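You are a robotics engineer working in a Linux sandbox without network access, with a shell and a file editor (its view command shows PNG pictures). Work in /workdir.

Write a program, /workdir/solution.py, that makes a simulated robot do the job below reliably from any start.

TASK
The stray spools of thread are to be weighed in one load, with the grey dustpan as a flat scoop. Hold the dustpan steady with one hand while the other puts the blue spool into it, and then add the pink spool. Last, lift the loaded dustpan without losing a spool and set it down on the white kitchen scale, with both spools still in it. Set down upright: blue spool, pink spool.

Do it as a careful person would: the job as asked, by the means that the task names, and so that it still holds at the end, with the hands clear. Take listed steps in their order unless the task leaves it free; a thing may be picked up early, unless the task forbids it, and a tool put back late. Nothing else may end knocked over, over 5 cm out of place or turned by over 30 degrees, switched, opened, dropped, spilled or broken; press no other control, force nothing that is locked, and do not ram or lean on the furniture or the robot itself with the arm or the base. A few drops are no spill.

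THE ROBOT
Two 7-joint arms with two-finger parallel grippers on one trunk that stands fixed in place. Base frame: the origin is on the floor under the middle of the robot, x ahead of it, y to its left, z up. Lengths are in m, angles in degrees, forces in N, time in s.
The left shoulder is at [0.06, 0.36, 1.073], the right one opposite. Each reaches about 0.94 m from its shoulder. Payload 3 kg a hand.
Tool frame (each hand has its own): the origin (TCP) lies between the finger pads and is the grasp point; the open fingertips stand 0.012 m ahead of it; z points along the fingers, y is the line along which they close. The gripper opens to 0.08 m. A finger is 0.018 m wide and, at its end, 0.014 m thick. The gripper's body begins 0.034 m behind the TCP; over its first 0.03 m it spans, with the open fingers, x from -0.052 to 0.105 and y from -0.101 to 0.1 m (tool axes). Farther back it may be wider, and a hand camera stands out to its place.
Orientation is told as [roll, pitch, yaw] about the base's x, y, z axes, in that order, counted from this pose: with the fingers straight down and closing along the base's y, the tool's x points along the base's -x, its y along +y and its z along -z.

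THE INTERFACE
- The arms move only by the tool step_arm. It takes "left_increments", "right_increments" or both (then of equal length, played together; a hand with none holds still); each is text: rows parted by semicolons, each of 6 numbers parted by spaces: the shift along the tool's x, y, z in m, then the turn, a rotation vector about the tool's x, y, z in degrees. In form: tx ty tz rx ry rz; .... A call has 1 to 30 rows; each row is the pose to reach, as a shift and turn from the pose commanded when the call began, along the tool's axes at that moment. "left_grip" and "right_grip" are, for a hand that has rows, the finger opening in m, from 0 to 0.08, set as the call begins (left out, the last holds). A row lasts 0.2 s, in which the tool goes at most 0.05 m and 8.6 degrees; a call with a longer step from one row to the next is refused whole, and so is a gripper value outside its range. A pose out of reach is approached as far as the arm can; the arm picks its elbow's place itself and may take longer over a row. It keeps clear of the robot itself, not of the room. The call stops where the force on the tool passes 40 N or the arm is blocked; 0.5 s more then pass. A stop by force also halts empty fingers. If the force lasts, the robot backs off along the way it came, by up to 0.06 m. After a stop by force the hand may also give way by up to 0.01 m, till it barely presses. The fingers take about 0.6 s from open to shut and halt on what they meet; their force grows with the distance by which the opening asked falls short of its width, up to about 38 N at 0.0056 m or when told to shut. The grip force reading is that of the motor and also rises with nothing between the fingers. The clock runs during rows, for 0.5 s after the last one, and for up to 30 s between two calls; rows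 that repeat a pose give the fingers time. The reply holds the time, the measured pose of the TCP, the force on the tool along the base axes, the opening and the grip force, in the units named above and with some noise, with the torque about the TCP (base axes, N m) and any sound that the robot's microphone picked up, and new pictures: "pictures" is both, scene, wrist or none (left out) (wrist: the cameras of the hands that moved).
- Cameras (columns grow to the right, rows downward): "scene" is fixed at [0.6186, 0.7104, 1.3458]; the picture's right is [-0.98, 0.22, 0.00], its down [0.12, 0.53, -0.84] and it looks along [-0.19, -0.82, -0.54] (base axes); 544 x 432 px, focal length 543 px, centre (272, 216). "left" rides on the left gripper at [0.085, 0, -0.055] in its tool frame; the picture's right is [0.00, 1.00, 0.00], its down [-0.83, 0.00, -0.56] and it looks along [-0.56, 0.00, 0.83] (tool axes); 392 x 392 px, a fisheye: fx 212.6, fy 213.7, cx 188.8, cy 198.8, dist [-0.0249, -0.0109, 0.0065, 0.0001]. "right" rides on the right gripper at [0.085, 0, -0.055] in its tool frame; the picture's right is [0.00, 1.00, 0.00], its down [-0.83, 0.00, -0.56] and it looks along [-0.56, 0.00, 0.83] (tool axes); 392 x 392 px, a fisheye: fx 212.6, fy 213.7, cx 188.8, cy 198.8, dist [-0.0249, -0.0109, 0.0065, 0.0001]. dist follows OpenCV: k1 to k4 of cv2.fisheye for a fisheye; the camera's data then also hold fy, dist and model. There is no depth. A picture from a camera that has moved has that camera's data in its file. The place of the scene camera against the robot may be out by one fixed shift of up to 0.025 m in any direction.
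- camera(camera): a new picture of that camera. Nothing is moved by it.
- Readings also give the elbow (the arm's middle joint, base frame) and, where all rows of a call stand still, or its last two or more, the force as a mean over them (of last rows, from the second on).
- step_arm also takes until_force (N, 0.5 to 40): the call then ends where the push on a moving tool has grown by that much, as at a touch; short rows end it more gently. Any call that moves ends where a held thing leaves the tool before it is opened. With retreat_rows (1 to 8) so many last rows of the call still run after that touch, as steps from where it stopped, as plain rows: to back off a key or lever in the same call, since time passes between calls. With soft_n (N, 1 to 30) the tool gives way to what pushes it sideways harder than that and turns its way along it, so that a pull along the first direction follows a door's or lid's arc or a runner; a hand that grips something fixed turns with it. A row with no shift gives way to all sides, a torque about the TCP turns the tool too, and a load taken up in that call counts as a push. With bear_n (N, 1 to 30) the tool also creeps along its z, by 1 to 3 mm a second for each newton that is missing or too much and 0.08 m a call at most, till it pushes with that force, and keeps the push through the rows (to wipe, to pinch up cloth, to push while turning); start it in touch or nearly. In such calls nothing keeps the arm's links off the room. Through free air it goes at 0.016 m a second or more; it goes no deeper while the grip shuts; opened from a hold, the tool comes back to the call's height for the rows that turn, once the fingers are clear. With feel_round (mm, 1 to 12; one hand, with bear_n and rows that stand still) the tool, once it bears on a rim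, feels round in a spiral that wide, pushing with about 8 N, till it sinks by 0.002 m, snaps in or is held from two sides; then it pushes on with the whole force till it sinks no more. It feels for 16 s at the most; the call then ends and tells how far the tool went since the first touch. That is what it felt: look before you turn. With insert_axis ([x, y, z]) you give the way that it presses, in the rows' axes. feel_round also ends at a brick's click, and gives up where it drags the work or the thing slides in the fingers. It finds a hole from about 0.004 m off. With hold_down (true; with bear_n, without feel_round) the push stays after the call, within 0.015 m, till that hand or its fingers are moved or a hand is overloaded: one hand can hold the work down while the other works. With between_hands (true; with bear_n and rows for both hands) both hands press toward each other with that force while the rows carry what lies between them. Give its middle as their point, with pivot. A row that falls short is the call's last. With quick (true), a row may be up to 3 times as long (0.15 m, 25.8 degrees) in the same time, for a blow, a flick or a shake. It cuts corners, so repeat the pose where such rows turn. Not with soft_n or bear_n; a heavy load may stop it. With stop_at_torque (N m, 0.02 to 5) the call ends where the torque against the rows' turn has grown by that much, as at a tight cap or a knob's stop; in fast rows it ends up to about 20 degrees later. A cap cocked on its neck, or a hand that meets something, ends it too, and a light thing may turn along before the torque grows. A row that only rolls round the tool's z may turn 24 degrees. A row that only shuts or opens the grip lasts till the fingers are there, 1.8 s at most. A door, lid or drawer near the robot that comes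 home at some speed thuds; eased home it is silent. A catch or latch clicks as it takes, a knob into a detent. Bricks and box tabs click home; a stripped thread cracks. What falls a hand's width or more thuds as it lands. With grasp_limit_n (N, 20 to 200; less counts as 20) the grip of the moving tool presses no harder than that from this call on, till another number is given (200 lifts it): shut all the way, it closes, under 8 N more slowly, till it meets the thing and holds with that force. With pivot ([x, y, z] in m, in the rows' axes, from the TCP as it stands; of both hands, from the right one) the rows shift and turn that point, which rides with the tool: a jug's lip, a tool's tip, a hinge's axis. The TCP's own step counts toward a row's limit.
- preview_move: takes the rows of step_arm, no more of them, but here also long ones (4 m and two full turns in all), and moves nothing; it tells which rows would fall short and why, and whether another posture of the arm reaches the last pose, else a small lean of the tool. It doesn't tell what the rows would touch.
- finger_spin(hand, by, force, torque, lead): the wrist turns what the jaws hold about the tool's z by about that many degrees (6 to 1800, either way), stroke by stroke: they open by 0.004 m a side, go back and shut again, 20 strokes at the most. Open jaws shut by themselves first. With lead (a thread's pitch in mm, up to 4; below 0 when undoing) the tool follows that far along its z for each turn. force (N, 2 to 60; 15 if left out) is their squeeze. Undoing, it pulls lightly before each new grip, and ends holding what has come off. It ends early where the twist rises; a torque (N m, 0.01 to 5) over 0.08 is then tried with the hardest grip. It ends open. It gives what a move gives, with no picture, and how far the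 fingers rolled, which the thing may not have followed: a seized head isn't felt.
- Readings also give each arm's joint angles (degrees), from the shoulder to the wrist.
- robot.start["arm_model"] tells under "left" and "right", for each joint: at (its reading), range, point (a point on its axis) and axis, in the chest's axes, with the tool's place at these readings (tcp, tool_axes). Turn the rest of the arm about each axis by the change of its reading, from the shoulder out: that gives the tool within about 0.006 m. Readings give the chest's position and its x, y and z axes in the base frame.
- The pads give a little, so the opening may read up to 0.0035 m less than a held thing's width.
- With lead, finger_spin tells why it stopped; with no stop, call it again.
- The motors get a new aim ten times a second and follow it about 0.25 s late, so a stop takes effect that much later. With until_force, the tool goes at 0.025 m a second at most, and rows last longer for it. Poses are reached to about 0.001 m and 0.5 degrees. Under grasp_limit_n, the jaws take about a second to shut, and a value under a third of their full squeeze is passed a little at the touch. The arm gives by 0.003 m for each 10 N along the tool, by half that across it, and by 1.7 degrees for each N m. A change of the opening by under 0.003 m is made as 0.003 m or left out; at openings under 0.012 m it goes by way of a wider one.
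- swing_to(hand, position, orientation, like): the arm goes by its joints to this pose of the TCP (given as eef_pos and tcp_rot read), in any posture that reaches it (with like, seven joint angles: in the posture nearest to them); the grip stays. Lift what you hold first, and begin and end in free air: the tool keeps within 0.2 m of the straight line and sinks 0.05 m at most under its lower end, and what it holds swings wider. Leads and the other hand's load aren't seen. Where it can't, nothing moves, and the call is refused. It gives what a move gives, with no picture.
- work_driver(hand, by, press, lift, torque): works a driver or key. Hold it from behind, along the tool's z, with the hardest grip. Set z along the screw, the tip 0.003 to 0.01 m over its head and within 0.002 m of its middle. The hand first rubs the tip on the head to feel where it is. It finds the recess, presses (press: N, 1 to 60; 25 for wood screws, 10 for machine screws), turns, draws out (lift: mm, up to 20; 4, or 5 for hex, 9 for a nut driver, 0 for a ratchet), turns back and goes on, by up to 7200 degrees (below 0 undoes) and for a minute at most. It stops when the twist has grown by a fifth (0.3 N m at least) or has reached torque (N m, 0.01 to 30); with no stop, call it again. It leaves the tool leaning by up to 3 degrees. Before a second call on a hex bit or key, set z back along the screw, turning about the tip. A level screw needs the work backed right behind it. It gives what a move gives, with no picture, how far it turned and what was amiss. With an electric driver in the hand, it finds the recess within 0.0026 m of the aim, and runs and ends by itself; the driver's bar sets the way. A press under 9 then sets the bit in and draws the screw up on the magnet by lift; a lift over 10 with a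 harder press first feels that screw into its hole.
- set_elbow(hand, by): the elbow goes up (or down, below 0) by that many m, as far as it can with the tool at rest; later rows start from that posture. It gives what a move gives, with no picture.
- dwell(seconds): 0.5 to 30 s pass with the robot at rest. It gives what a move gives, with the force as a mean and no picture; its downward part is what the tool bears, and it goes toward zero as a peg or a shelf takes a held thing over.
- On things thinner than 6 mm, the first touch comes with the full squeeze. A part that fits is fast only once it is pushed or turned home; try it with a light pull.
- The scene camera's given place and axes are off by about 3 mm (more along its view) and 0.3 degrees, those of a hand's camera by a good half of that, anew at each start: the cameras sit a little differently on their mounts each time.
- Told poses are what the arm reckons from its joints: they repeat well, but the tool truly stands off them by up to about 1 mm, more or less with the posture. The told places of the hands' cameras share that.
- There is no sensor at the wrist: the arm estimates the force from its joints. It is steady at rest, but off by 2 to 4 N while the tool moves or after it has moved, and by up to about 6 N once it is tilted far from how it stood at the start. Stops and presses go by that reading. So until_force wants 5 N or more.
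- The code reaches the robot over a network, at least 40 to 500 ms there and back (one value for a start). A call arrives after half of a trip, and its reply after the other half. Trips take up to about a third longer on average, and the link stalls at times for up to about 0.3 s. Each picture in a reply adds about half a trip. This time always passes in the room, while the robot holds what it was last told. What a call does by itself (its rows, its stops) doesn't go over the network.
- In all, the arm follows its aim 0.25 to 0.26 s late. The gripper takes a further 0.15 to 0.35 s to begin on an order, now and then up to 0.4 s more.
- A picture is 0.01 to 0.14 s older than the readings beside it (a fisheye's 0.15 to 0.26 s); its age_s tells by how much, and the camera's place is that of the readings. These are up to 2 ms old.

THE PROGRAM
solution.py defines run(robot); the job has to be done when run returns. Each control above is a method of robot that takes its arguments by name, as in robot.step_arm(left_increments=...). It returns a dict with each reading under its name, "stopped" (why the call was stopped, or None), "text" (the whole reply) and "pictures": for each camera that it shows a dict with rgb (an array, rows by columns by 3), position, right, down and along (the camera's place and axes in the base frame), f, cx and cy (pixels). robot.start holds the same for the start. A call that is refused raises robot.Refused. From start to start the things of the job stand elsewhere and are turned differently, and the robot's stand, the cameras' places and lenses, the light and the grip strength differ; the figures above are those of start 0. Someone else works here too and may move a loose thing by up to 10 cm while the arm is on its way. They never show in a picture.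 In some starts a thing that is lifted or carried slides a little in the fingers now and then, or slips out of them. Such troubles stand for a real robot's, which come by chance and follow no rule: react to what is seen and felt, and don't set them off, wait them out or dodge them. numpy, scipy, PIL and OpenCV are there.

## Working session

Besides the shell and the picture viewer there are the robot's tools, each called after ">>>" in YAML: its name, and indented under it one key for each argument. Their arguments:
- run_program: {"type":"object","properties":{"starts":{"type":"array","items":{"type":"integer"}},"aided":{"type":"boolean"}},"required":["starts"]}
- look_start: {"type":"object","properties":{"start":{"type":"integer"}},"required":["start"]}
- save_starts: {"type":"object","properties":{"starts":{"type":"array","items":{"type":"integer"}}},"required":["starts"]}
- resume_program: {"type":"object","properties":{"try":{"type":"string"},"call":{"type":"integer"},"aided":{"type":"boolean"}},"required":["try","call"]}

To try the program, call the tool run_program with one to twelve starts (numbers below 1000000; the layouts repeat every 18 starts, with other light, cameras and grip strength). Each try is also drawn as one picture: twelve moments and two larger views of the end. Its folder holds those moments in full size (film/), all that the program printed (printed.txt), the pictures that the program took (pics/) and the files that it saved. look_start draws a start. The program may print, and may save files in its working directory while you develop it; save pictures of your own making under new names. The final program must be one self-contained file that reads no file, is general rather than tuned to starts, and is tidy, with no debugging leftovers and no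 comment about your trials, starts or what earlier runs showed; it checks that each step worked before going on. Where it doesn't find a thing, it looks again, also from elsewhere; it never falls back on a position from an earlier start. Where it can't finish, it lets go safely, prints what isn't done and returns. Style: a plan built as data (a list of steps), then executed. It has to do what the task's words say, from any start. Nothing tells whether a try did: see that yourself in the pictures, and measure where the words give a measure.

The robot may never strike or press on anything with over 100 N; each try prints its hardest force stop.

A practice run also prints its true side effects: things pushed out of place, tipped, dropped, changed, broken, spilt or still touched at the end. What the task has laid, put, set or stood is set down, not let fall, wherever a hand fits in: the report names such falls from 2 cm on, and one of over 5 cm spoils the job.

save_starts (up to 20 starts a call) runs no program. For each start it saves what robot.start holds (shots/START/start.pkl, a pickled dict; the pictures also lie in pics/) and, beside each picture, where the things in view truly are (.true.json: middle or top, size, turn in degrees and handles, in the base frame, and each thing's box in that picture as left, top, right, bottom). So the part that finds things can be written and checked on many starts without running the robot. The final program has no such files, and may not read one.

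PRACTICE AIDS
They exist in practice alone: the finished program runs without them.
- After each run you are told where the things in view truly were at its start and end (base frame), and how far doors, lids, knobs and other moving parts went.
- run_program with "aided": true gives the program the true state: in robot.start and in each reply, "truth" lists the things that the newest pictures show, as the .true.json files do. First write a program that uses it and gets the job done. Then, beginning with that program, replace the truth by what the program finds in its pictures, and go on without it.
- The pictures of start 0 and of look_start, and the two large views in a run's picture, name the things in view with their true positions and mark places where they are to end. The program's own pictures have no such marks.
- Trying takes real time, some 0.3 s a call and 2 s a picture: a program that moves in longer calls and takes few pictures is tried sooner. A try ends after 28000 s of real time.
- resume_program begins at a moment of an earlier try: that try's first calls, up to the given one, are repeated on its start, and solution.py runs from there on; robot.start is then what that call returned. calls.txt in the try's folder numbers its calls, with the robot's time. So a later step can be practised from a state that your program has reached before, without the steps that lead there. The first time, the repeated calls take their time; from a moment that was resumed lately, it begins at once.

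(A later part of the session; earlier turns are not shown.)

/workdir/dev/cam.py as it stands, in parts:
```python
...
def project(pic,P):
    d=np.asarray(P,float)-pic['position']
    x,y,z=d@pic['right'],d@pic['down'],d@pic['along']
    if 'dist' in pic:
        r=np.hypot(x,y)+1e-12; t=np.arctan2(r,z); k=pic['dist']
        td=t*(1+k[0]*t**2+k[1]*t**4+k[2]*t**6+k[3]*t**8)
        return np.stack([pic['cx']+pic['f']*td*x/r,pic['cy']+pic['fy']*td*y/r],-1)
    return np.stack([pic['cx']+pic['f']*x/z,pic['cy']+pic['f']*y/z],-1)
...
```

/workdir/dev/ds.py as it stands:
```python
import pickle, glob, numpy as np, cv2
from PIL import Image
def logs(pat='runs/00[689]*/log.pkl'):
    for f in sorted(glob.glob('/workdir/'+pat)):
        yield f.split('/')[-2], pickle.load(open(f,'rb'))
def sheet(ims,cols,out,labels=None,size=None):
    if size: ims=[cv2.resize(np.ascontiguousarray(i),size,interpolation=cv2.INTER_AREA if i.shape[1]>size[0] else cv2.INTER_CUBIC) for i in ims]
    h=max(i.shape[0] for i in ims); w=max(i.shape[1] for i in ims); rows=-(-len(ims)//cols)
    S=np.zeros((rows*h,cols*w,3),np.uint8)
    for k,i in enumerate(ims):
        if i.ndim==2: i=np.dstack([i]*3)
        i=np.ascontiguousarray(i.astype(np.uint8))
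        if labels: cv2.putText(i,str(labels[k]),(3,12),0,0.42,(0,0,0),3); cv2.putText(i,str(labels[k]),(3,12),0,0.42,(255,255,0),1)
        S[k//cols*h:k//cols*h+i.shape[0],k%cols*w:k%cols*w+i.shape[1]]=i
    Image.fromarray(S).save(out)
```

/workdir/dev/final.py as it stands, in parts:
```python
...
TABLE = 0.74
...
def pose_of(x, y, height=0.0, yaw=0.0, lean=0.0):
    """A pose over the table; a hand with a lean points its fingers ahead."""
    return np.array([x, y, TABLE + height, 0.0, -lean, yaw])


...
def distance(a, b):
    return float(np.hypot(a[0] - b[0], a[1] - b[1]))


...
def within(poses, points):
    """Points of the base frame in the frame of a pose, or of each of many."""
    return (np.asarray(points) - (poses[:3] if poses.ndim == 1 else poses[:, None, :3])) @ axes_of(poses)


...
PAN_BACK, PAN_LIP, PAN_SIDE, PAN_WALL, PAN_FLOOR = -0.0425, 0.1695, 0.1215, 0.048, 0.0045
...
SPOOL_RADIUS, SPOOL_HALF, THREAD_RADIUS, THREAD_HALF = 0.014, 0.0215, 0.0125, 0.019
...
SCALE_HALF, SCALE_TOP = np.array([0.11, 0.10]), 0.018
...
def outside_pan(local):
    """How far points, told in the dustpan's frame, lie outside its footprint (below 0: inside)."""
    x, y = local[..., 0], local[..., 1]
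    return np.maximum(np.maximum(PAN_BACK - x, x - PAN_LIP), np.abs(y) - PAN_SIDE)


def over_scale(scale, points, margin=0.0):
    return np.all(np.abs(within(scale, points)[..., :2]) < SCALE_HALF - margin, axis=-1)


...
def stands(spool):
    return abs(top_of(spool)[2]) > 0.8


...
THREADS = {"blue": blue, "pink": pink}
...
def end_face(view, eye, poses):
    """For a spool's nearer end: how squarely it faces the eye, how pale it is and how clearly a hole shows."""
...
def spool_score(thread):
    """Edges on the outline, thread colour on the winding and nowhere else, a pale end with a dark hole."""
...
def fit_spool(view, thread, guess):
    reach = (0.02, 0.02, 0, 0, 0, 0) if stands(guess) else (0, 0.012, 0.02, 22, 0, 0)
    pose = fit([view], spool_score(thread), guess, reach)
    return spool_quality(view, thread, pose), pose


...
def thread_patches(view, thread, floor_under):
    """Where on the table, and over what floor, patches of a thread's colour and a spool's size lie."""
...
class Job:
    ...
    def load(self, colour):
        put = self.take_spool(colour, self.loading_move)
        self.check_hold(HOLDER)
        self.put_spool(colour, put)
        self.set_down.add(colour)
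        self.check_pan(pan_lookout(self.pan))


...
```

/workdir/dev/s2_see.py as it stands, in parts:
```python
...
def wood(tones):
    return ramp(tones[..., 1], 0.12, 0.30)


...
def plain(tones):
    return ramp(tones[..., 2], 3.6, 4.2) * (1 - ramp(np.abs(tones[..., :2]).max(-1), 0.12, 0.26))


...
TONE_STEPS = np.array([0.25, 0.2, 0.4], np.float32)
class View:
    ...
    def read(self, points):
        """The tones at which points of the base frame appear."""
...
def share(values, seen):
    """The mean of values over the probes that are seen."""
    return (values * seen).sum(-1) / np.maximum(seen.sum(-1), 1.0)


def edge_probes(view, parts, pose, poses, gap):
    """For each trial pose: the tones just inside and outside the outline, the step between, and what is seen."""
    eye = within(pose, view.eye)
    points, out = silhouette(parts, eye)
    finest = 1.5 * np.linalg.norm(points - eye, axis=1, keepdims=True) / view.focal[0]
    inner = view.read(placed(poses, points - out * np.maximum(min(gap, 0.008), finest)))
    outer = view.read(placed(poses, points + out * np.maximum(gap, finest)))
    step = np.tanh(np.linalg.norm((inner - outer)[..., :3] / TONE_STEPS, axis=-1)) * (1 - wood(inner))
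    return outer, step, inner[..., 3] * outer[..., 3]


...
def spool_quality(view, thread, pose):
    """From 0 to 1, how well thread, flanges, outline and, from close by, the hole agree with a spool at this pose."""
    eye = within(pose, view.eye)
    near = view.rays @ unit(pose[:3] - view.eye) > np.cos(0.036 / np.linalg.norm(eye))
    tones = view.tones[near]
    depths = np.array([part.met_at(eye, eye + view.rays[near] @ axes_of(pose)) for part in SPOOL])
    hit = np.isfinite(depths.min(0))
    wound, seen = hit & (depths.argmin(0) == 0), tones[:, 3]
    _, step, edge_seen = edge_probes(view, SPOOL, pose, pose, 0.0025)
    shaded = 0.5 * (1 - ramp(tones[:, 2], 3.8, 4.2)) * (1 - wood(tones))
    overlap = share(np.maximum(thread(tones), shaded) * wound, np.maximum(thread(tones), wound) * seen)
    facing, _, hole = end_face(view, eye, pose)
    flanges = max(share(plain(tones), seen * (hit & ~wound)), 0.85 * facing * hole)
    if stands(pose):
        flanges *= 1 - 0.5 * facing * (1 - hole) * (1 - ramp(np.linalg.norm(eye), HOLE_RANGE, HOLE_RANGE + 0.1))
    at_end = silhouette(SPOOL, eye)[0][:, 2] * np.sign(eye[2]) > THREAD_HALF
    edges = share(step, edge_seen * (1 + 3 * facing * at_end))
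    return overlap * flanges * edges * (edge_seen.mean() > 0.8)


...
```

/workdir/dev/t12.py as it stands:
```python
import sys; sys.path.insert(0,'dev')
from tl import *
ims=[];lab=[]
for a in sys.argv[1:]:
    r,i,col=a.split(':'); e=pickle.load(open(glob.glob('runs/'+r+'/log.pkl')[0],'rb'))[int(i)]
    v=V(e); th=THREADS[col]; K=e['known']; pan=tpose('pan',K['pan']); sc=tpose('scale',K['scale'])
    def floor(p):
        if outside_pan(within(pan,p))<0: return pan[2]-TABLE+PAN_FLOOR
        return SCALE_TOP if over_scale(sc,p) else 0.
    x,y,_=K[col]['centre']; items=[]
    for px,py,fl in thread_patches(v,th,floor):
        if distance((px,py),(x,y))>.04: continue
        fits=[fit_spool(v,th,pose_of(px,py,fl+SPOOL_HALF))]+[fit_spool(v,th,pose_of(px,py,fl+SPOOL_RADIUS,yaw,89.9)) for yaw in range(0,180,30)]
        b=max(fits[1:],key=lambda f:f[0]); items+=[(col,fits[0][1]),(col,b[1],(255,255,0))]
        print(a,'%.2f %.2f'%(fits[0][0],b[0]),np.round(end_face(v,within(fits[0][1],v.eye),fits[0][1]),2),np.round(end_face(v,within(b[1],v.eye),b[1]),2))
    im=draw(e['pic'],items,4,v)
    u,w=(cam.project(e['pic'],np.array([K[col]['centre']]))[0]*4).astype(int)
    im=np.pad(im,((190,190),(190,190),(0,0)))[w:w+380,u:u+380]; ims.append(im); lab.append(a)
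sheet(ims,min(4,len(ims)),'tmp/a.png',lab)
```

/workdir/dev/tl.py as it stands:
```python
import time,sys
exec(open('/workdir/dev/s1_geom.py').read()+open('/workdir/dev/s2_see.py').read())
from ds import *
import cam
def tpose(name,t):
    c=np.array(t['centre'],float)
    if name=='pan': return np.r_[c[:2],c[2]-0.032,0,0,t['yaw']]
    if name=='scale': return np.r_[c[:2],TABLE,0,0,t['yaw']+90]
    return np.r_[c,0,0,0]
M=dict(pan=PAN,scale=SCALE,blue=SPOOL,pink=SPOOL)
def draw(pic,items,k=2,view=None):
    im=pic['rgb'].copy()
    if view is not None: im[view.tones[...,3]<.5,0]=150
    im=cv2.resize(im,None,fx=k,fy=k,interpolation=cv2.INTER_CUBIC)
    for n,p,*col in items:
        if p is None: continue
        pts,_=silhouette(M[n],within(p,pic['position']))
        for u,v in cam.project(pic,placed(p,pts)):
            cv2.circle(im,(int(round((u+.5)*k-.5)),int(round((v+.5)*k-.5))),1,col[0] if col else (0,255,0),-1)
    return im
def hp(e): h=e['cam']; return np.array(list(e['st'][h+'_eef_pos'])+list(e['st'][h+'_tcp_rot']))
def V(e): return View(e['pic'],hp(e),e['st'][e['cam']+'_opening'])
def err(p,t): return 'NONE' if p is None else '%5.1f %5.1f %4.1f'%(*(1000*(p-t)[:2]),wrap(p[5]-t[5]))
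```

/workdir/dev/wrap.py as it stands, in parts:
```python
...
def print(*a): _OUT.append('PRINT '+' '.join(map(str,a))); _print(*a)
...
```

```bash
cd /workdir; sed -n '137,215p' runs/021_start15/trace.txt | grep -v -E "LOOK|SEE (pan|scale)|let_go|survey" | cut -c1-210
```

```text
   SEE blue [0.387, 0.344, 0.766, 0.0, 0.0, 0.0] q 0.44  err -0.6 0.7 tilt 0
95 t=201.9 load/take_spool/grip r [0.4268, 0.2717, 0.9201] [-0.1, 0.0, 88.4] op 0.0557 F [-0.5, -1.1, -1.7] q [58, 41, 2, 80, -2, 59, -28]  
   LOADING_MOVE [0.007, 0.44, 0.052, 0.764, 0.0, -10.0, 80.0, 0.056, 0.466, 0.342, 0.768, 0.0, -10.0, 88.495] 
96 t=204.7 load/take_spool/approach/look_from/travel r [0.4291, -0.0072, 0.9001] [-0.2, -5.0, 79.9] op 0.0557 F [-0.6, 2.4, 0.3] q [42, 8, 1, 138, 5, 30, -41]  
   SEE pink [0.439, 0.052, 0.762, 0.0, 0.0, 0.0] q 0.51  err -0.7 1.3 tilt 0
   LOADING_MOVE [0.007, 0.439, 0.052, 0.764, 0.0, -10.0, 80.0, 0.056, 0.466, 0.342, 0.768, 0.0, -10.0, 88.495] 
98 t=208.1 load/take_spool/approach/reach/move r [0.4391, 0.0525, 0.816] [0.4, -9.9, 79.9] op 0.0557 F [-1.7, -0.4, -1.1] q [41, 26, 6, 130, 11, 17, -44]  
   SEE pink [0.439, 0.055, 0.762, 0.0, 0.0, 0.0] q 0.45  err -0.8 3.6 tilt 0
100 t=210.7 load/take_spool/approach/wait r [0.439, 0.0525, 0.8159] [0.4, -9.9, 79.9] op 0.0557 F [-1.6, -0.4, -1.2] q [41, 25, 6, 130, 11, 17, -44]  
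   SEE pink [0.439, 0.055, 0.762, 0.0, 0.0, 0.0] q 0.48  err -0.8 3.7 tilt 0
102 t=215.4 load/take_spool/feel/move r [0.4396, 0.0547, 0.7647] [-0.2, -10.0, 80.0] op 0.0557 F [-2.6, 0.7, 0.1] q [41, 33, 6, 128, 10, 11, -44]  
103 t=217.5 load/take_spool/close_on/grip r [0.4397, 0.0547, 0.7642] [-0.2, -10.0, 80.0] op 0.0167 F [-2.5, 1.9, 0.6] q [41, 33, 6, 128, 10, 11, -44]  
104 t=219.6 load/put_spool/reach/move r [0.4395, 0.0546, 0.7943] [-0.3, -10.0, 80.0] op 0.0167 F [-1.1, 2.5, -3.3] q [41, 29, 6, 129, 10, 14, -43]  
105 t=225.0 load/put_spool/reach/move r [0.4651, 0.3415, 0.7985] [0.2, -9.9, 88.5] op 0.0000 F [-1.4, -0.4, -0.2] q [56, 67, 5, 55, 1, 50, -31] STOP stopped in row 22 (right hand): the held thing left the tool;
PRINT Trouble: the right hand didn't get to its place (stopped in row 22 (right hand): the held thing left the tool).
   SEE blue None q  
   SEE pink [0.464, 0.297, 0.759, 0.0, -89.9, 91.242] q 0.50 LYING err -1.5 -4.4 tilt 90
   SEE blue [0.386, 0.344, 0.766, 0.0, 0.0, 0.0] q 0.47  err -1.9 1.0 tilt 0
   SEE pink [0.464, 0.297, 0.759, 0.0, -89.9, 91.242] q 0.50 LYING err -1.5 -4.4 tilt 90
120 t=262.4 stand_up/take_spool/grip r [0.4238, 0.2718, 0.92] [0.3, 0.0, 88.2] op 0.0557 F [-3.2, -0.6, -1.8] q [59, 41, 2, 80, -1, 59, -28]  
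   RIGHTING_MOVE [0.0, 0.464, 0.297, 0.762, 0.0, -25.0, 91.242, 0.042, 0.44, 0.05, 0.762, 0.0, 52.0, 47.175] 
121 t=263.5 stand_up/take_spool/approach/look_from/travel l [0.4196, 0.4799, 1.0401] [-0.2, 0.0, 0.0] op 0.0561 F [-1.4, -0.9, -0.9] q [-18, -28, -1, 151, 0, 56, -18]  
122 t=265.0 stand_up/take_spool/approach/look_from/travel r [0.4648, 0.2367, 0.8996] [0.0, -12.8, 91.4] op 0.0557 F [-3.0, 0.4, -1.2] q [49, 37, 6, 95, 6, 39, -42]  
   SEE pink [0.464, 0.299, 0.759, 0.0, -89.9, 90.669] q 0.45 LYING err -1.2 -2.0 tilt 90
   RIGHTING_MOVE [0.0, 0.464, 0.299, 0.762, 0.0, -25.0, 90.669, 0.042, 0.44, 0.05, 0.762, 0.0, 52.0, 47.175] 
124 t=268.4 stand_up/take_spool/approach/reach/move r [0.4638, 0.2981, 0.8134] [0.1, -24.5, 90.6] op 0.0557 F [-2.9, 0.0, -2.8] q [47, 52, 13, 86, 11, 23, -47]  
   SEE pink [0.463, 0.303, 0.759, 0.0, -89.9, 91.519] q 0.44 LYING err -1.6 1.7 tilt 90
126 t=270.9 stand_up/take_spool/approach/wait r [0.4637, 0.2981, 0.8135] [0.1, -24.5, 90.6] op 0.0557 F [-2.8, 0.0, -2.7] q [47, 52, 13, 86, 11, 23, -47]  
   SEE pink [0.463, 0.303, 0.759, 0.0, -89.9, 91.677] q 0.46 LYING err -1.7 1.6 tilt 90
128 t=273.5 stand_up/take_spool/grip r [0.4636, 0.2981, 0.8135] [0.1, -24.5, 90.6] op 0.0418 F [-2.8, -0.1, -2.7] q [47, 52, 13, 86, 11, 23, -47]  
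129 t=277.1 stand_up/take_spool/feel/move r [0.4639, 0.3035, 0.7618] [0.0, -25.0, 91.6] op 0.0418 F [-3.0, 1.4, 1.2] q [47, 60, 14, 81, 10, 21, -49]  
130 t=279.0 stand_up/take_spool/close_on/grip r [0.4639, 0.3037, 0.7619] [0.0, -25.0, 91.6] op 0.0158 F [-3.1, 2.1, 3.8] q [47, 60, 14, 81, 10, 21, -49]  
131 t=281.1 stand_up/put_spool/reach/move r [0.464, 0.303, 0.7915] [0.0, -25.0, 91.6] op 0.0158 F [-1.0, 1.0, -2.9] q [46, 56, 14, 83, 10, 22, -48]  
132 t=283.5 stand_up/put_spool/reach/move r [0.4576, 0.2307, 0.791] [0.1, -3.4, 78.6] op 0.0000 F [-1.8, 0.1, -1.4] q [57, 49, -2, 89, 4, 40, -25] STOP stopped in row 9 (right hand): the held thing left the too
PRINT Trouble: the right hand didn't get to its place (stopped in row 9 (right hand): the held thing left the tool).
   SEE blue None q  
   SEE pink [0.476, 0.241, 0.758, 0.0, -89.9, 73.962] q 0.50 LYING err -1.1 -1.8 tilt 98
   SEE blue [0.386, 0.343, 0.766, 0.0, 0.0, 0.0] q 0.48  err -2.4 0.5 tilt 0
   SEE pink [0.475, 0.245, 0.758, 0.0, -89.9, 79.355] q 0.51 LYING err -2.4 2.3 tilt 98
```

```bash
cd /workdir; sed -n '215,300p' runs/021_start15/trace.txt | grep -E "LOOK|SEE pink|PRINT" | cut -c1-150 | head -44
```

```text
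   SEE pink [0.475, 0.245, 0.758, 0.0, -89.9, 79.355] q 0.51 LYING err -2.4 2.3 tilt 98
148 LOOK#39 right stand_up/take_spool/approach/look_from/look
   SEE pink [0.481, 0.247, 0.759, 0.0, -89.9, -4.29] q 0.24 LYING err 4.3 4.2 tilt 98
151 LOOK#40 right stand_up/take_spool/approach/look
   SEE pink [0.475, 0.246, 0.759, 0.0, -89.9, 66.629] q 0.52 LYING err -1.5 2.8 tilt 98
153 LOOK#41 right stand_up/take_spool/approach/look
   SEE pink [0.476, 0.246, 0.758, 0.0, -89.9, 65.668] q 0.52 LYING err -1.5 2.8 tilt 98
157 LOOK#42 right stand_up/take_spool/approach/look_from/look
   SEE pink [0.469, 0.249, 0.758, 0.0, -89.9, -4.333] q 0.32 LYING err -7.9 5.9 tilt 98
160 LOOK#43 right stand_up/take_spool/approach/look
   SEE pink [0.477, 0.246, 0.758, 0.0, -89.9, 65.418] q 0.61 LYING err -0.5 3.0 tilt 98
162 LOOK#44 right stand_up/take_spool/approach/look
   SEE pink [0.477, 0.246, 0.759, 0.0, -89.9, 65.304] q 0.58 LYING err -0.4 3.0 tilt 98
166 LOOK#45 right stand_up/take_spool/approach/look_from/look
   SEE pink [0.469, 0.249, 0.758, 0.0, -89.9, -4.113] q 0.31 LYING err -7.6 6.0 tilt 98
169 LOOK#46 right stand_up/take_spool/approach/look
   SEE pink [0.476, 0.246, 0.758, 0.0, -89.9, 64.19] q 0.53 LYING err -0.7 3.4 tilt 98
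171 LOOK#47 right stand_up/take_spool/approach/look
   SEE pink [0.476, 0.246, 0.759, 0.0, -89.9, 66.168] q 0.60 LYING err -0.9 2.7 tilt 98
175 LOOK#48 right stand_up/take_spool/approach/look_from/look
   SEE pink [0.469, 0.249, 0.758, 0.0, -89.9, -4.902] q 0.32 LYING err -7.5 5.6 tilt 98
178 LOOK#49 right stand_up/take_spool/approach/look
   SEE pink [0.476, 0.246, 0.759, 0.0, -89.9, 64.349] q 0.53 LYING err -0.8 3.1 tilt 98
180 LOOK#50 right stand_up/take_spool/approach/look
   SEE pink [0.476, 0.246, 0.759, 0.0, -89.9, 64.369] q 0.51 LYING err -1.1 3.1 tilt 98
PRINT Trouble: the right hand lost sight of what it was going for.
187 LOOK#51 left survey/look_from/look
189 LOOK#52 right survey/look_from/look
   SEE pink [0.476, 0.241, 0.758, 0.0, -89.9, 73.823] q 0.50 LYING err -1.0 -1.7 tilt 98
192 LOOK#53 right survey/look_from/look
   SEE pink [0.475, 0.245, 0.758, 0.0, -89.9, 79.181] q 0.48 LYING err -1.6 2.2 tilt 98
196 LOOK#54 right stand_up/take_spool/approach/look_from/look
   SEE pink None q  
```

```bash
cd /workdir; python dev/t12.py 021_start15:39:pink 021_start15:40:pink 021_start15:42:pink 021_start15:54:pink; cat dev/t13.py; cat dev/t15.py
```

```text
021_start15:39:pink 0.07 0.24 [1.   0.91 0.  ] [0.   0.98 0.  ]
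021_start15:40:pink 0.01 0.52 [0.88 0.   0.  ] [0.   0.97 0.  ]
021_start15:42:pink 0.09 0.32 [1.   0.97 0.  ] [0. 1. 0.]
021_start15:54:pink 0.07 0.23 [1.   0.92 0.  ] [0.   0.96 0.  ]
# all spool fits (upright and lying) of logged looks -> tmp/fits.pkl
import sys; sys.path.insert(0,'dev')
from tl import *
from multiprocessing import Pool
def job(f):
    out=[]
    for i,e in enumerate(pickle.load(open(f,'rb'))):
        if 'sag' in e['tag'] or 'grip_to_lift' in e['tag'] or 'straddle' in e['tag']: continue
        K=e['known']
        if not all(k in K for k in('pan','scale','blue','pink')): continue
        v=V(e); pan=tpose('pan',K['pan']); sc=tpose('scale',K['scale'])
        def floor(p):
            if outside_pan(within(pan,p))<0: return pan[2]-TABLE+PAN_FLOOR
            return SCALE_TOP if over_scale(sc,p) else 0.
        for col,th in THREADS.items():
            for x,y,fl in thread_patches(v,th,floor):
                fits=[fit_spool(v,th,pose_of(x,y,fl+SPOOL_HALF))]+[fit_spool(v,th,pose_of(x,y,fl+SPOOL_RADIUS,yaw,89.9)) for yaw in range(0,180,30)]
                out.append(dict(f=f,i=i,col=col,fits=fits,d=distance((x,y),K[col]['centre']),tilt=K[col]['tilt'],tag=e['tag'],truth=K[col],dist=np.linalg.norm(v.eye-[x,y,.76])))
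    return out
fs=sorted(sum([glob.glob('runs/%s*/log.pkl'%r) for r in sys.argv[2:]],[]))
cv2.setNumThreads(1)
with Pool() as P: R=sum(P.map(job,fs,1),[])
pickle.dump(R,open(sys.argv[1],'wb')); print(len(R))
import sys; sys.path.insert(0,'dev')
from tl import *
np.set_printoptions(precision=2,suppress=True,linewidth=200)
R=pickle.load(open(sys.argv[1],'rb'))
for r in R:
    r['u']=r['fits'][0][0]; r['l'],r['lp']=max(r['fits'][1:],key=lambda f:f[0]); r['n']='%s:%d %s %.2f %s u %.2f l %.2f'%(r['f'][5:-8],r['i'],r['col'],r['dist'],r['tag'][:28],r['u'],r['l'])
pc=lambda x:np.percentile(x,[0,2,10,50,90,98,100]) if len(x) else None
for name,lo,hi in(('near',0,.3),('far',.3,1)):
    S=[r for r in R if lo<r['dist']<hi]
    U=[r for r in S if r['d']<.025 and r['tilt']<15 and max(r['u'],r['l'])>0]; L=[r for r in S if r['d']<.025 and 120>r['tilt']>60 and max(r['u'],r['l'])>0]; F=[r for r in S if r['d']>.05]
    print(name,'upright',len(U),'u',pc([r['u'] for r in U]),'l',pc([r['l'] for r in U]),'err',pc([1e3*distance(r['fits'][0][1],r['truth']['centre']) for r in U]))
    print(name,'lying',len(L),'u',pc([r['u'] for r in L]),'l',pc([r['l'] for r in L]),'err',pc([1e3*distance(r['lp'],r['truth']['centre']) for r in L]))
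    print(name,'false',len(F),pc([max(r['u'],r['l']) for r in F]))
    for r in U:
        if r['l']>max(.8*r['u'],.22) or (0<r['u']<.34 and name=='near'): print('  U',r['n'])
    for r in L:
        if r['u']>max(.7*r['l'],.22) or r['l']<.34: print('  L',r['n'])
    for r in F:
        if max(r['u'],r['l'])>.25: print('  F',r['n'],r['lp'][:2])
```

View /workdir/tmp/a.png

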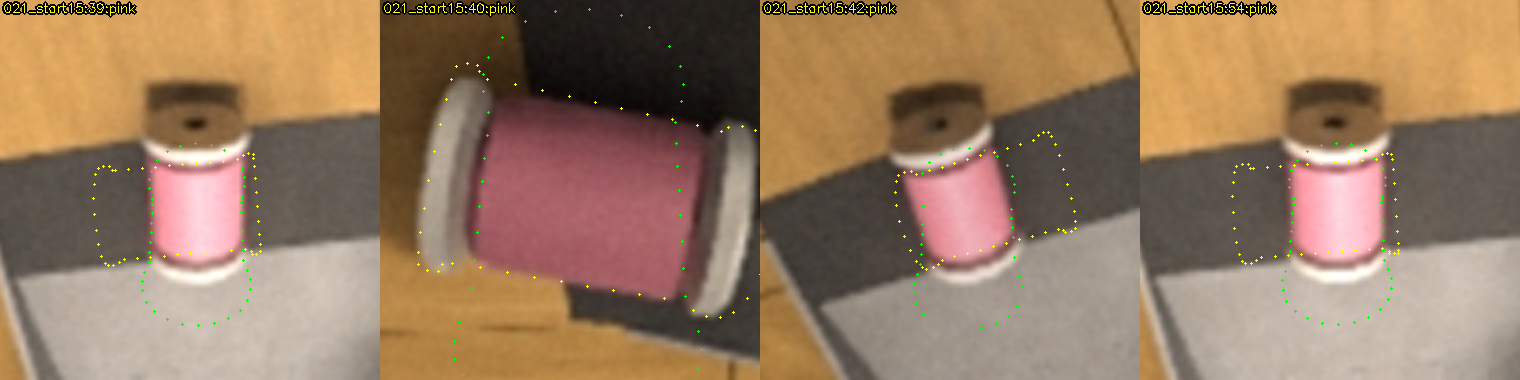

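```bash
cd /workdir; cat > dev/t17.py <<'EOF'
import sys; sys.path.insert(0,'dev')
from tl import *
np.set_printoptions(precision=3,suppress=True,linewidth=200)
ims=[];lab=[]
for a in sys.argv[1:]:
    r,i,col=a.split(':'); e=pickle.load(open(glob.glob('runs/'+r+'/log.pkl')[0],'rb'))[int(i)]
    v=V(e); th=THREADS[col]; K=e['known']; pan=tpose('pan',K['pan']); sc=tpose('scale',K['scale'])
    def floor(p):
        if outside_pan(within(pan,p))<0: return pan[2]-TABLE+PAN_FLOOR
        return SCALE_TOP if over_scale(sc,p) else 0.
    x,y,_=K[col]['centre']; print(K[col])
    for px,py,fl in thread_patches(v,th,floor):
        if distance((px,py),(x,y))>.04: continue
        for yaw in range(0,180,30):
            q,p=fit_spool(v,th,pose_of(px,py,fl+SPOOL_RADIUS,yaw,89.9))
            s=spool_score(th)(v,p,p[None],.002)
            print(yaw,'%.2f'%q,s,p,np.round(end_face(v,within(p,v.eye),p),2))
            im=draw(e['pic'],[(col,p)],4,v)
            u,w=(cam.project(e['pic'],np.array([K[col]['centre']]))[0]*4).astype(int)
            im=np.pad(im,((125,125),(125,125),(0,0)))[w:w+250,u:u+250]; ims.append(im); lab.append('%d %.2f'%(yaw,q))
sheet(ims,6,'tmp/a.png',lab)
EOF
python dev/t17.py 021_start15:39:pink 021_start15:42:pink
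```

```text
{'name': 'thread spool', 'centre': [0.477, 0.243, 0.757], 'size': [0.028, 0.028, 0.043], 'yaw': -149.0, 'tilt': 98, 'foot_top_z': [0.738, 0.775]}
0 0.20 [1.872] [  0.47    0.247   0.759  -6.412 -89.9     0.   ] [0. 1. 0.]
30 0.20 [1.845] [  0.469   0.247   0.759 -34.499 -89.9    30.   ] [0. 1. 0.]
60 0.20 [2.168] [  0.469   0.249   0.758 -25.121 -89.9    60.   ] [0.7 1.  0. ]
90 0.18 [2.697] [  0.476   0.241   0.759 -10.405 -89.9    90.   ] [1.   0.01 1.  ]
120 0.18 [1.636] [  0.484   0.246   0.759  21.587 -89.9   120.   ] [0.   0.99 0.  ]
150 0.24 [1.817] [  0.481   0.247   0.759  25.71  -89.9   150.   ] [0.   0.98 0.  ]
{'name': 'thread spool', 'centre': [0.477, 0.243, 0.757], 'size': [0.028, 0.028, 0.043], 'yaw': -149.0, 'tilt': 98, 'foot_top_z': [0.738, 0.775]}
0 0.28 [2.521] [  0.468   0.247   0.759  16.408 -89.9     0.   ] [0.48 1.   0.  ]
30 0.29 [2.528] [  0.468   0.247   0.759 -13.336 -89.9    30.   ] [0.49 1.   0.  ]
60 0.29 [2.639] [  0.468   0.248   0.758 -32.275 -89.9    60.   ] [0.9 1.  0. ]
90 0.17 [2.957] [  0.475   0.241   0.759 -12.537 -89.9    90.   ] [1.   0.   0.74]
120 0.17 [2.942] [  0.475   0.241   0.759 -41.722 -89.9   120.   ] [1.   0.   0.74]
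150 0.32 [2.086] [  0.469   0.249   0.758  25.667 -89.9   150.   ] [0. 1. 0.]
```

View /workdir/tmp/a.png

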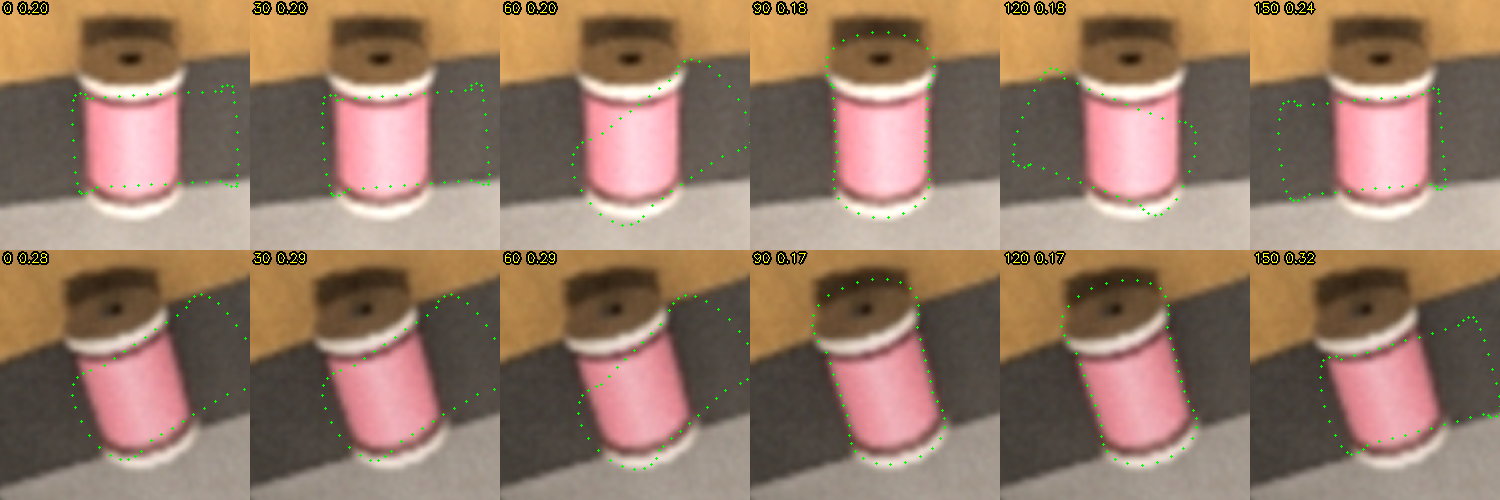

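```bash
cd /workdir; nproc
time python dev/t13.py tmp/f_old.pkl 018 019 020 021 017_start4 >/dev/null; python dev/t15.py tmp/f_old.pkl | grep -v "^  " ; python dev/t15.py tmp/f_old.pkl | grep -c "^  L";  python dev/t15.py tmp/f_old.pkl | grep -c "^  U"; python dev/t15.py tmp/f_old.pkl | grep -c "^  F"
```

```text
2
near upright 579 u [0.   0.   0.44 0.59 0.71 0.74 0.78] l [0.   0.01 0.03 0.07 0.22 0.28 0.33] err [ 0.04  0.28  0.76  2.26  4.77 39.17 47.55]
near lying 197 u [0.   0.   0.   0.09 0.14 0.19 0.21] l [0.23 0.25 0.32 0.52 0.65 0.75 0.81] err [ 0.3   0.71  1.23  3.01  6.25  9.75 10.1 ]
near false 25 [0.   0.   0.   0.11 0.21 0.25 0.28]
far upright 452 u [0.   0.   0.24 0.53 0.63 0.67 0.8 ] l [0.   0.02 0.04 0.12 0.24 0.31 0.36] err [ 0.21  0.51  1.23  3.    6.78 13.39 46.42]
far lying 80 u [0.   0.   0.01 0.07 0.25 0.35 0.35] l [0.04 0.25 0.35 0.49 0.58 0.63 0.7 ] err [ 0.42  0.76  2.07  3.78  6.97  8.78 11.1 ]
far false 181 [0.   0.   0.   0.09 0.2  0.24 0.25]
38
20
3
real	8m53.594s
user	17m24.559s
sys	0m2.346s
```

```bash
cd /workdir; python - <<'EOF'
import re
s=open('dev/s2_see.py').read()
s=s.replace('''def edge_probes(view, parts, pose, poses, gap):
    """For each trial pose: the tones just inside and outside the outline, the step between, and what is seen."""''','''def edge_probes(view, parts, pose, poses, gap):
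    """For each trial pose: the tones just outside the outline, the step in tone across it, and what is seen."""''')
s=s.replace('''    step = np.tanh(np.linalg.norm((inner - outer)[..., :3] / TONE_STEPS, axis=-1)) * (1 - wood(inner))
''','''    upward = stands(pose) | (points[:, 2] * np.sign(eye[2]) < THREAD_HALF)
    step = np.tanh(np.linalg.norm((inner - outer)[..., :3] / TONE_STEPS, axis=-1)) * (1 - wood(inner) * upward)
''')
s=s.replace('''    flanges = max(share(plain(tones), seen * (hit & ~wound)), 0.85 * facing * hole)
''','''    bare = plain(tones) if stands(pose) else np.maximum(plain(tones), VAR * facing * wood(tones))
    flanges = max(share(bare, seen * (hit & ~wound)), 0.85 * facing * hole)
''')
open('tmp/s2_try.py','w').write(s)
EOF
cat > dev/t18.py <<'EOF'
# re-rate cached fits with a trial copy of s2: t18.py IN.pkl OUT.pkl VAR
import sys; sys.path.insert(0,'dev')
from tl import *
exec(open('tmp/s2_try.py').read()); VAR=float(sys.argv[3])
from multiprocessing import Pool
R=pickle.load(open(sys.argv[1],'rb'))
def job(f):
    L=pickle.load(open(f,'rb')); out=[]; vs={}
    for r in R:
        if r['f']!=f: continue
        if r['i'] not in vs: vs={r['i']:V(L[r['i']])}
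        v=vs[r['i']]; th=THREADS[r['col']]; sc=spool_score(th)
        p=max((p for _,p in r['fits'][1:]),key=lambda p:sc(v,p,p,.002))
        out.append(dict(r,fits=[r['fits'][0],(spool_quality(v,th,p),p)]))
    return out
cv2.setNumThreads(1)
with Pool() as P: O=sum(P.map(job,sorted({r['f'] for r in R}),1),[])
pickle.dump(O,open(sys.argv[2],'wb'))
EOF
for V in 0 0.6; do time python dev/t18.py tmp/f_old.pkl tmp/f_$V.pkl $V; python dev/t15.py tmp/f_$V.pkl | grep -v "^  " ; for k in L U F; do python dev/t15.py tmp/f_$V.pkl | grep -c "^  $k"; done; done
```

```text
near upright 566 u [0.   0.   0.45 0.59 0.71 0.74 0.78] l [0.   0.01 0.04 0.07 0.21 0.27 0.34] err [ 0.04  0.28  0.76  2.2   4.37 10.35 47.29]
near lying 197 u [0.   0.   0.   0.09 0.14 0.19 0.21] l [0.16 0.27 0.39 0.55 0.68 0.74 0.81] err [ 0.3   0.69  1.13  2.82  4.46  7.33 12.27]
near false 25 [0.   0.   0.   0.1  0.24 0.26 0.27]
far upright 446 u [0.   0.   0.3  0.53 0.63 0.67 0.8 ] l [0.   0.02 0.05 0.11 0.21 0.29 0.35] err [ 0.21  0.51  1.25  3.    6.76 13.   46.42]
far lying 79 u [0.   0.   0.02 0.07 0.26 0.35 0.35] l [0.15 0.24 0.27 0.43 0.55 0.62 0.68] err [ 0.45  1.05  1.96  4.12 11.93 14.03 16.2 ]
far false 181 [0.   0.   0.   0.08 0.19 0.24 0.25]
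36
14
3
near upright 566 u [0.   0.   0.45 0.59 0.71 0.74 0.78] l [0.   0.01 0.05 0.1  0.22 0.27 0.34] err [ 0.04  0.28  0.76  2.2   4.37 10.35 47.29]
near lying 197 u [0.   0.   0.   0.09 0.14 0.19 0.21] l [0.27 0.28 0.4  0.55 0.68 0.76 0.82] err [ 0.3   0.69  1.13  2.82  4.46  7.33 12.27]
near false 25 [0.   0.   0.   0.1  0.24 0.26 0.27]
far upright 446 u [0.   0.   0.3  0.53 0.63 0.67 0.8 ] l [0.   0.02 0.06 0.14 0.22 0.29 0.35] err [ 0.21  0.51  1.25  3.    6.76 13.   46.42]
far lying 79 u [0.   0.   0.02 0.07 0.26 0.35 0.35] l [0.23 0.25 0.28 0.43 0.55 0.63 0.68] err [ 0.45  1.05  1.96  4.12 11.93 14.03 16.2 ]
far false 181 [0.   0.   0.   0.08 0.19 0.24 0.25]
30
15
3
real	0m33.622s
user	1m2.588s
sys	0m3.680s

real	0m31.886s
user	0m59.584s
sys	0m3.323s
```

```bash
cd /workdir; sed -i 's/key=lambda p:sc(v,p,p,.002))/key=lambda p:float(sys.argv[4])*sc(v,p,p,.002)+spool_quality(v,th,p))/' dev/t18.py
for W in 0 0.15; do python dev/t18.py tmp/f_old.pkl tmp/f_w$W.pkl 0.7 $W; python dev/t15.py tmp/f_w$W.pkl | grep -v "^  " ; for k in L U F; do python dev/t15.py tmp/f_w$W.pkl | grep -c "^  $k"; done; done;  python dev/t15.py tmp/f_w0.pkl | grep "^  L" | cut -c1-110
```

```text
near upright 579 u [0.   0.   0.44 0.59 0.71 0.74 0.78] l [0.   0.01 0.05 0.14 0.24 0.3  0.34] err [ 0.04  0.28  0.76  2.26  4.77 39.17 47.55]
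near lying 197 u [0.   0.   0.   0.09 0.14 0.19 0.21] l [0.27 0.34 0.43 0.56 0.68 0.77 0.82] err [0.3  0.71 1.23 2.81 4.45 5.8  7.72]
near false 25 [0.   0.   0.   0.11 0.24 0.26 0.28]
far upright 452 u [0.   0.   0.24 0.53 0.63 0.67 0.8 ] l [0.   0.02 0.08 0.17 0.25 0.31 0.36] err [ 0.21  0.51  1.23  3.    6.78 13.39 46.42]
far lying 80 u [0.   0.   0.01 0.07 0.25 0.35 0.35] l [0.23 0.32 0.36 0.49 0.58 0.64 0.7 ] err [ 0.41  0.76  1.96  3.77  6.97  8.78 11.1 ]
far false 181 [0.   0.   0.   0.11 0.2  0.24 0.25]
11
33
3
near upright 573 u [0.   0.   0.44 0.59 0.71 0.74 0.78] l [0.   0.02 0.05 0.14 0.23 0.29 0.34] err [ 0.04  0.28  0.76  2.23  4.5  10.96 47.51]
near lying 197 u [0.   0.   0.   0.09 0.14 0.19 0.21] l [0.27 0.32 0.43 0.56 0.68 0.77 0.82] err [ 0.3   0.69  1.19  2.82  4.46  6.66 12.29]
near false 25 [0.   0.   0.   0.11 0.24 0.26 0.28]
far upright 452 u [0.   0.   0.24 0.53 0.63 0.67 0.8 ] l [0.   0.02 0.08 0.15 0.25 0.3  0.35] err [ 0.21  0.51  1.23  3.    6.78 13.39 46.42]
far lying 80 u [0.   0.   0.01 0.07 0.25 0.35 0.35] l [0.23 0.31 0.36 0.48 0.58 0.64 0.7 ] err [ 0.41  0.76  1.93  4.06  7.3  10.3  16.2 ]
far false 181 [0.   0.   0.   0.1  0.2  0.24 0.25]
16
32
3
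  L 017_start46:73 pink 0.23 hold_pan/look_into_pan/look u 0.02 l 0.32
  L 017_start46:100 pink 0.23 hold_pan/look_into_pan/look u 0.03 l 0.30
  L 020_start25:18 pink 0.24 stand_up/look_from/look u 0.00 l 0.28
  L 021_start15:32 pink 0.25 survey/look_from/look u 0.05 l 0.27
  L 019_start27:15 blue 0.47 survey/look_from/look u 0.31 l 0.43
  L 021_start13:9 blue 0.59 survey/look_from/look u 0.00 l 0.23
  L 021_start15:17 pink 0.64 survey/look_from/look u 0.09 l 0.30
  L 021_start15:31 pink 0.63 survey/look_from/look u 0.13 l 0.34
  L 021_start3:17 blue 0.57 survey/look_from/look u 0.35 l 0.49
  L 021_start3:47 blue 0.58 survey/look_from/look u 0.35 l 0.49
  L 021_start3:66 blue 0.58 survey/look_from/look u 0.33 l 0.47
```

```bash
cd /workdir; python dev/t15.py tmp/f_w0.pkl | grep -E "^  [UF]" | awk '$NF>=0.28 || $(NF-2)>=0.28 || $1=="F"' | cut -c1-120
```

```text
  U 018_start46:15 blue 0.19 stand_up/take_spool/approach u 0.00 l 0.30
  U 018_start46:16 blue 0.19 stand_up/take_spool/approach u 0.00 l 0.30
  U 020_start27:24 blue 0.14 load/take_spool/approach/loo u 0.33 l 0.21
  U 020_start27:25 blue 0.14 load/take_spool/approach/loo u 0.33 l 0.20
  U 021_start7:17 blue 0.24 load/take_spool/approach/loo u 0.32 l 0.05
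  F 019_start20:11 blue 0.23 stand_up/take_spool/approach u 0.03 l 0.28 [0.3  0.19]
  U 017_start46:47 blue 0.30 load/approach/look u 0.00 l 0.32
  U 020_start33:14 blue 0.57 survey/look_from/look u 0.33 l 0.28
  F 019_start23:10 blue 0.41 survey/look_from/look u 0.25 l 0.12 [ 0.23 -0.06]
  F 019_start23:60 blue 0.41 survey/look_from/look u 0.25 l 0.12 [ 0.23 -0.06]
```

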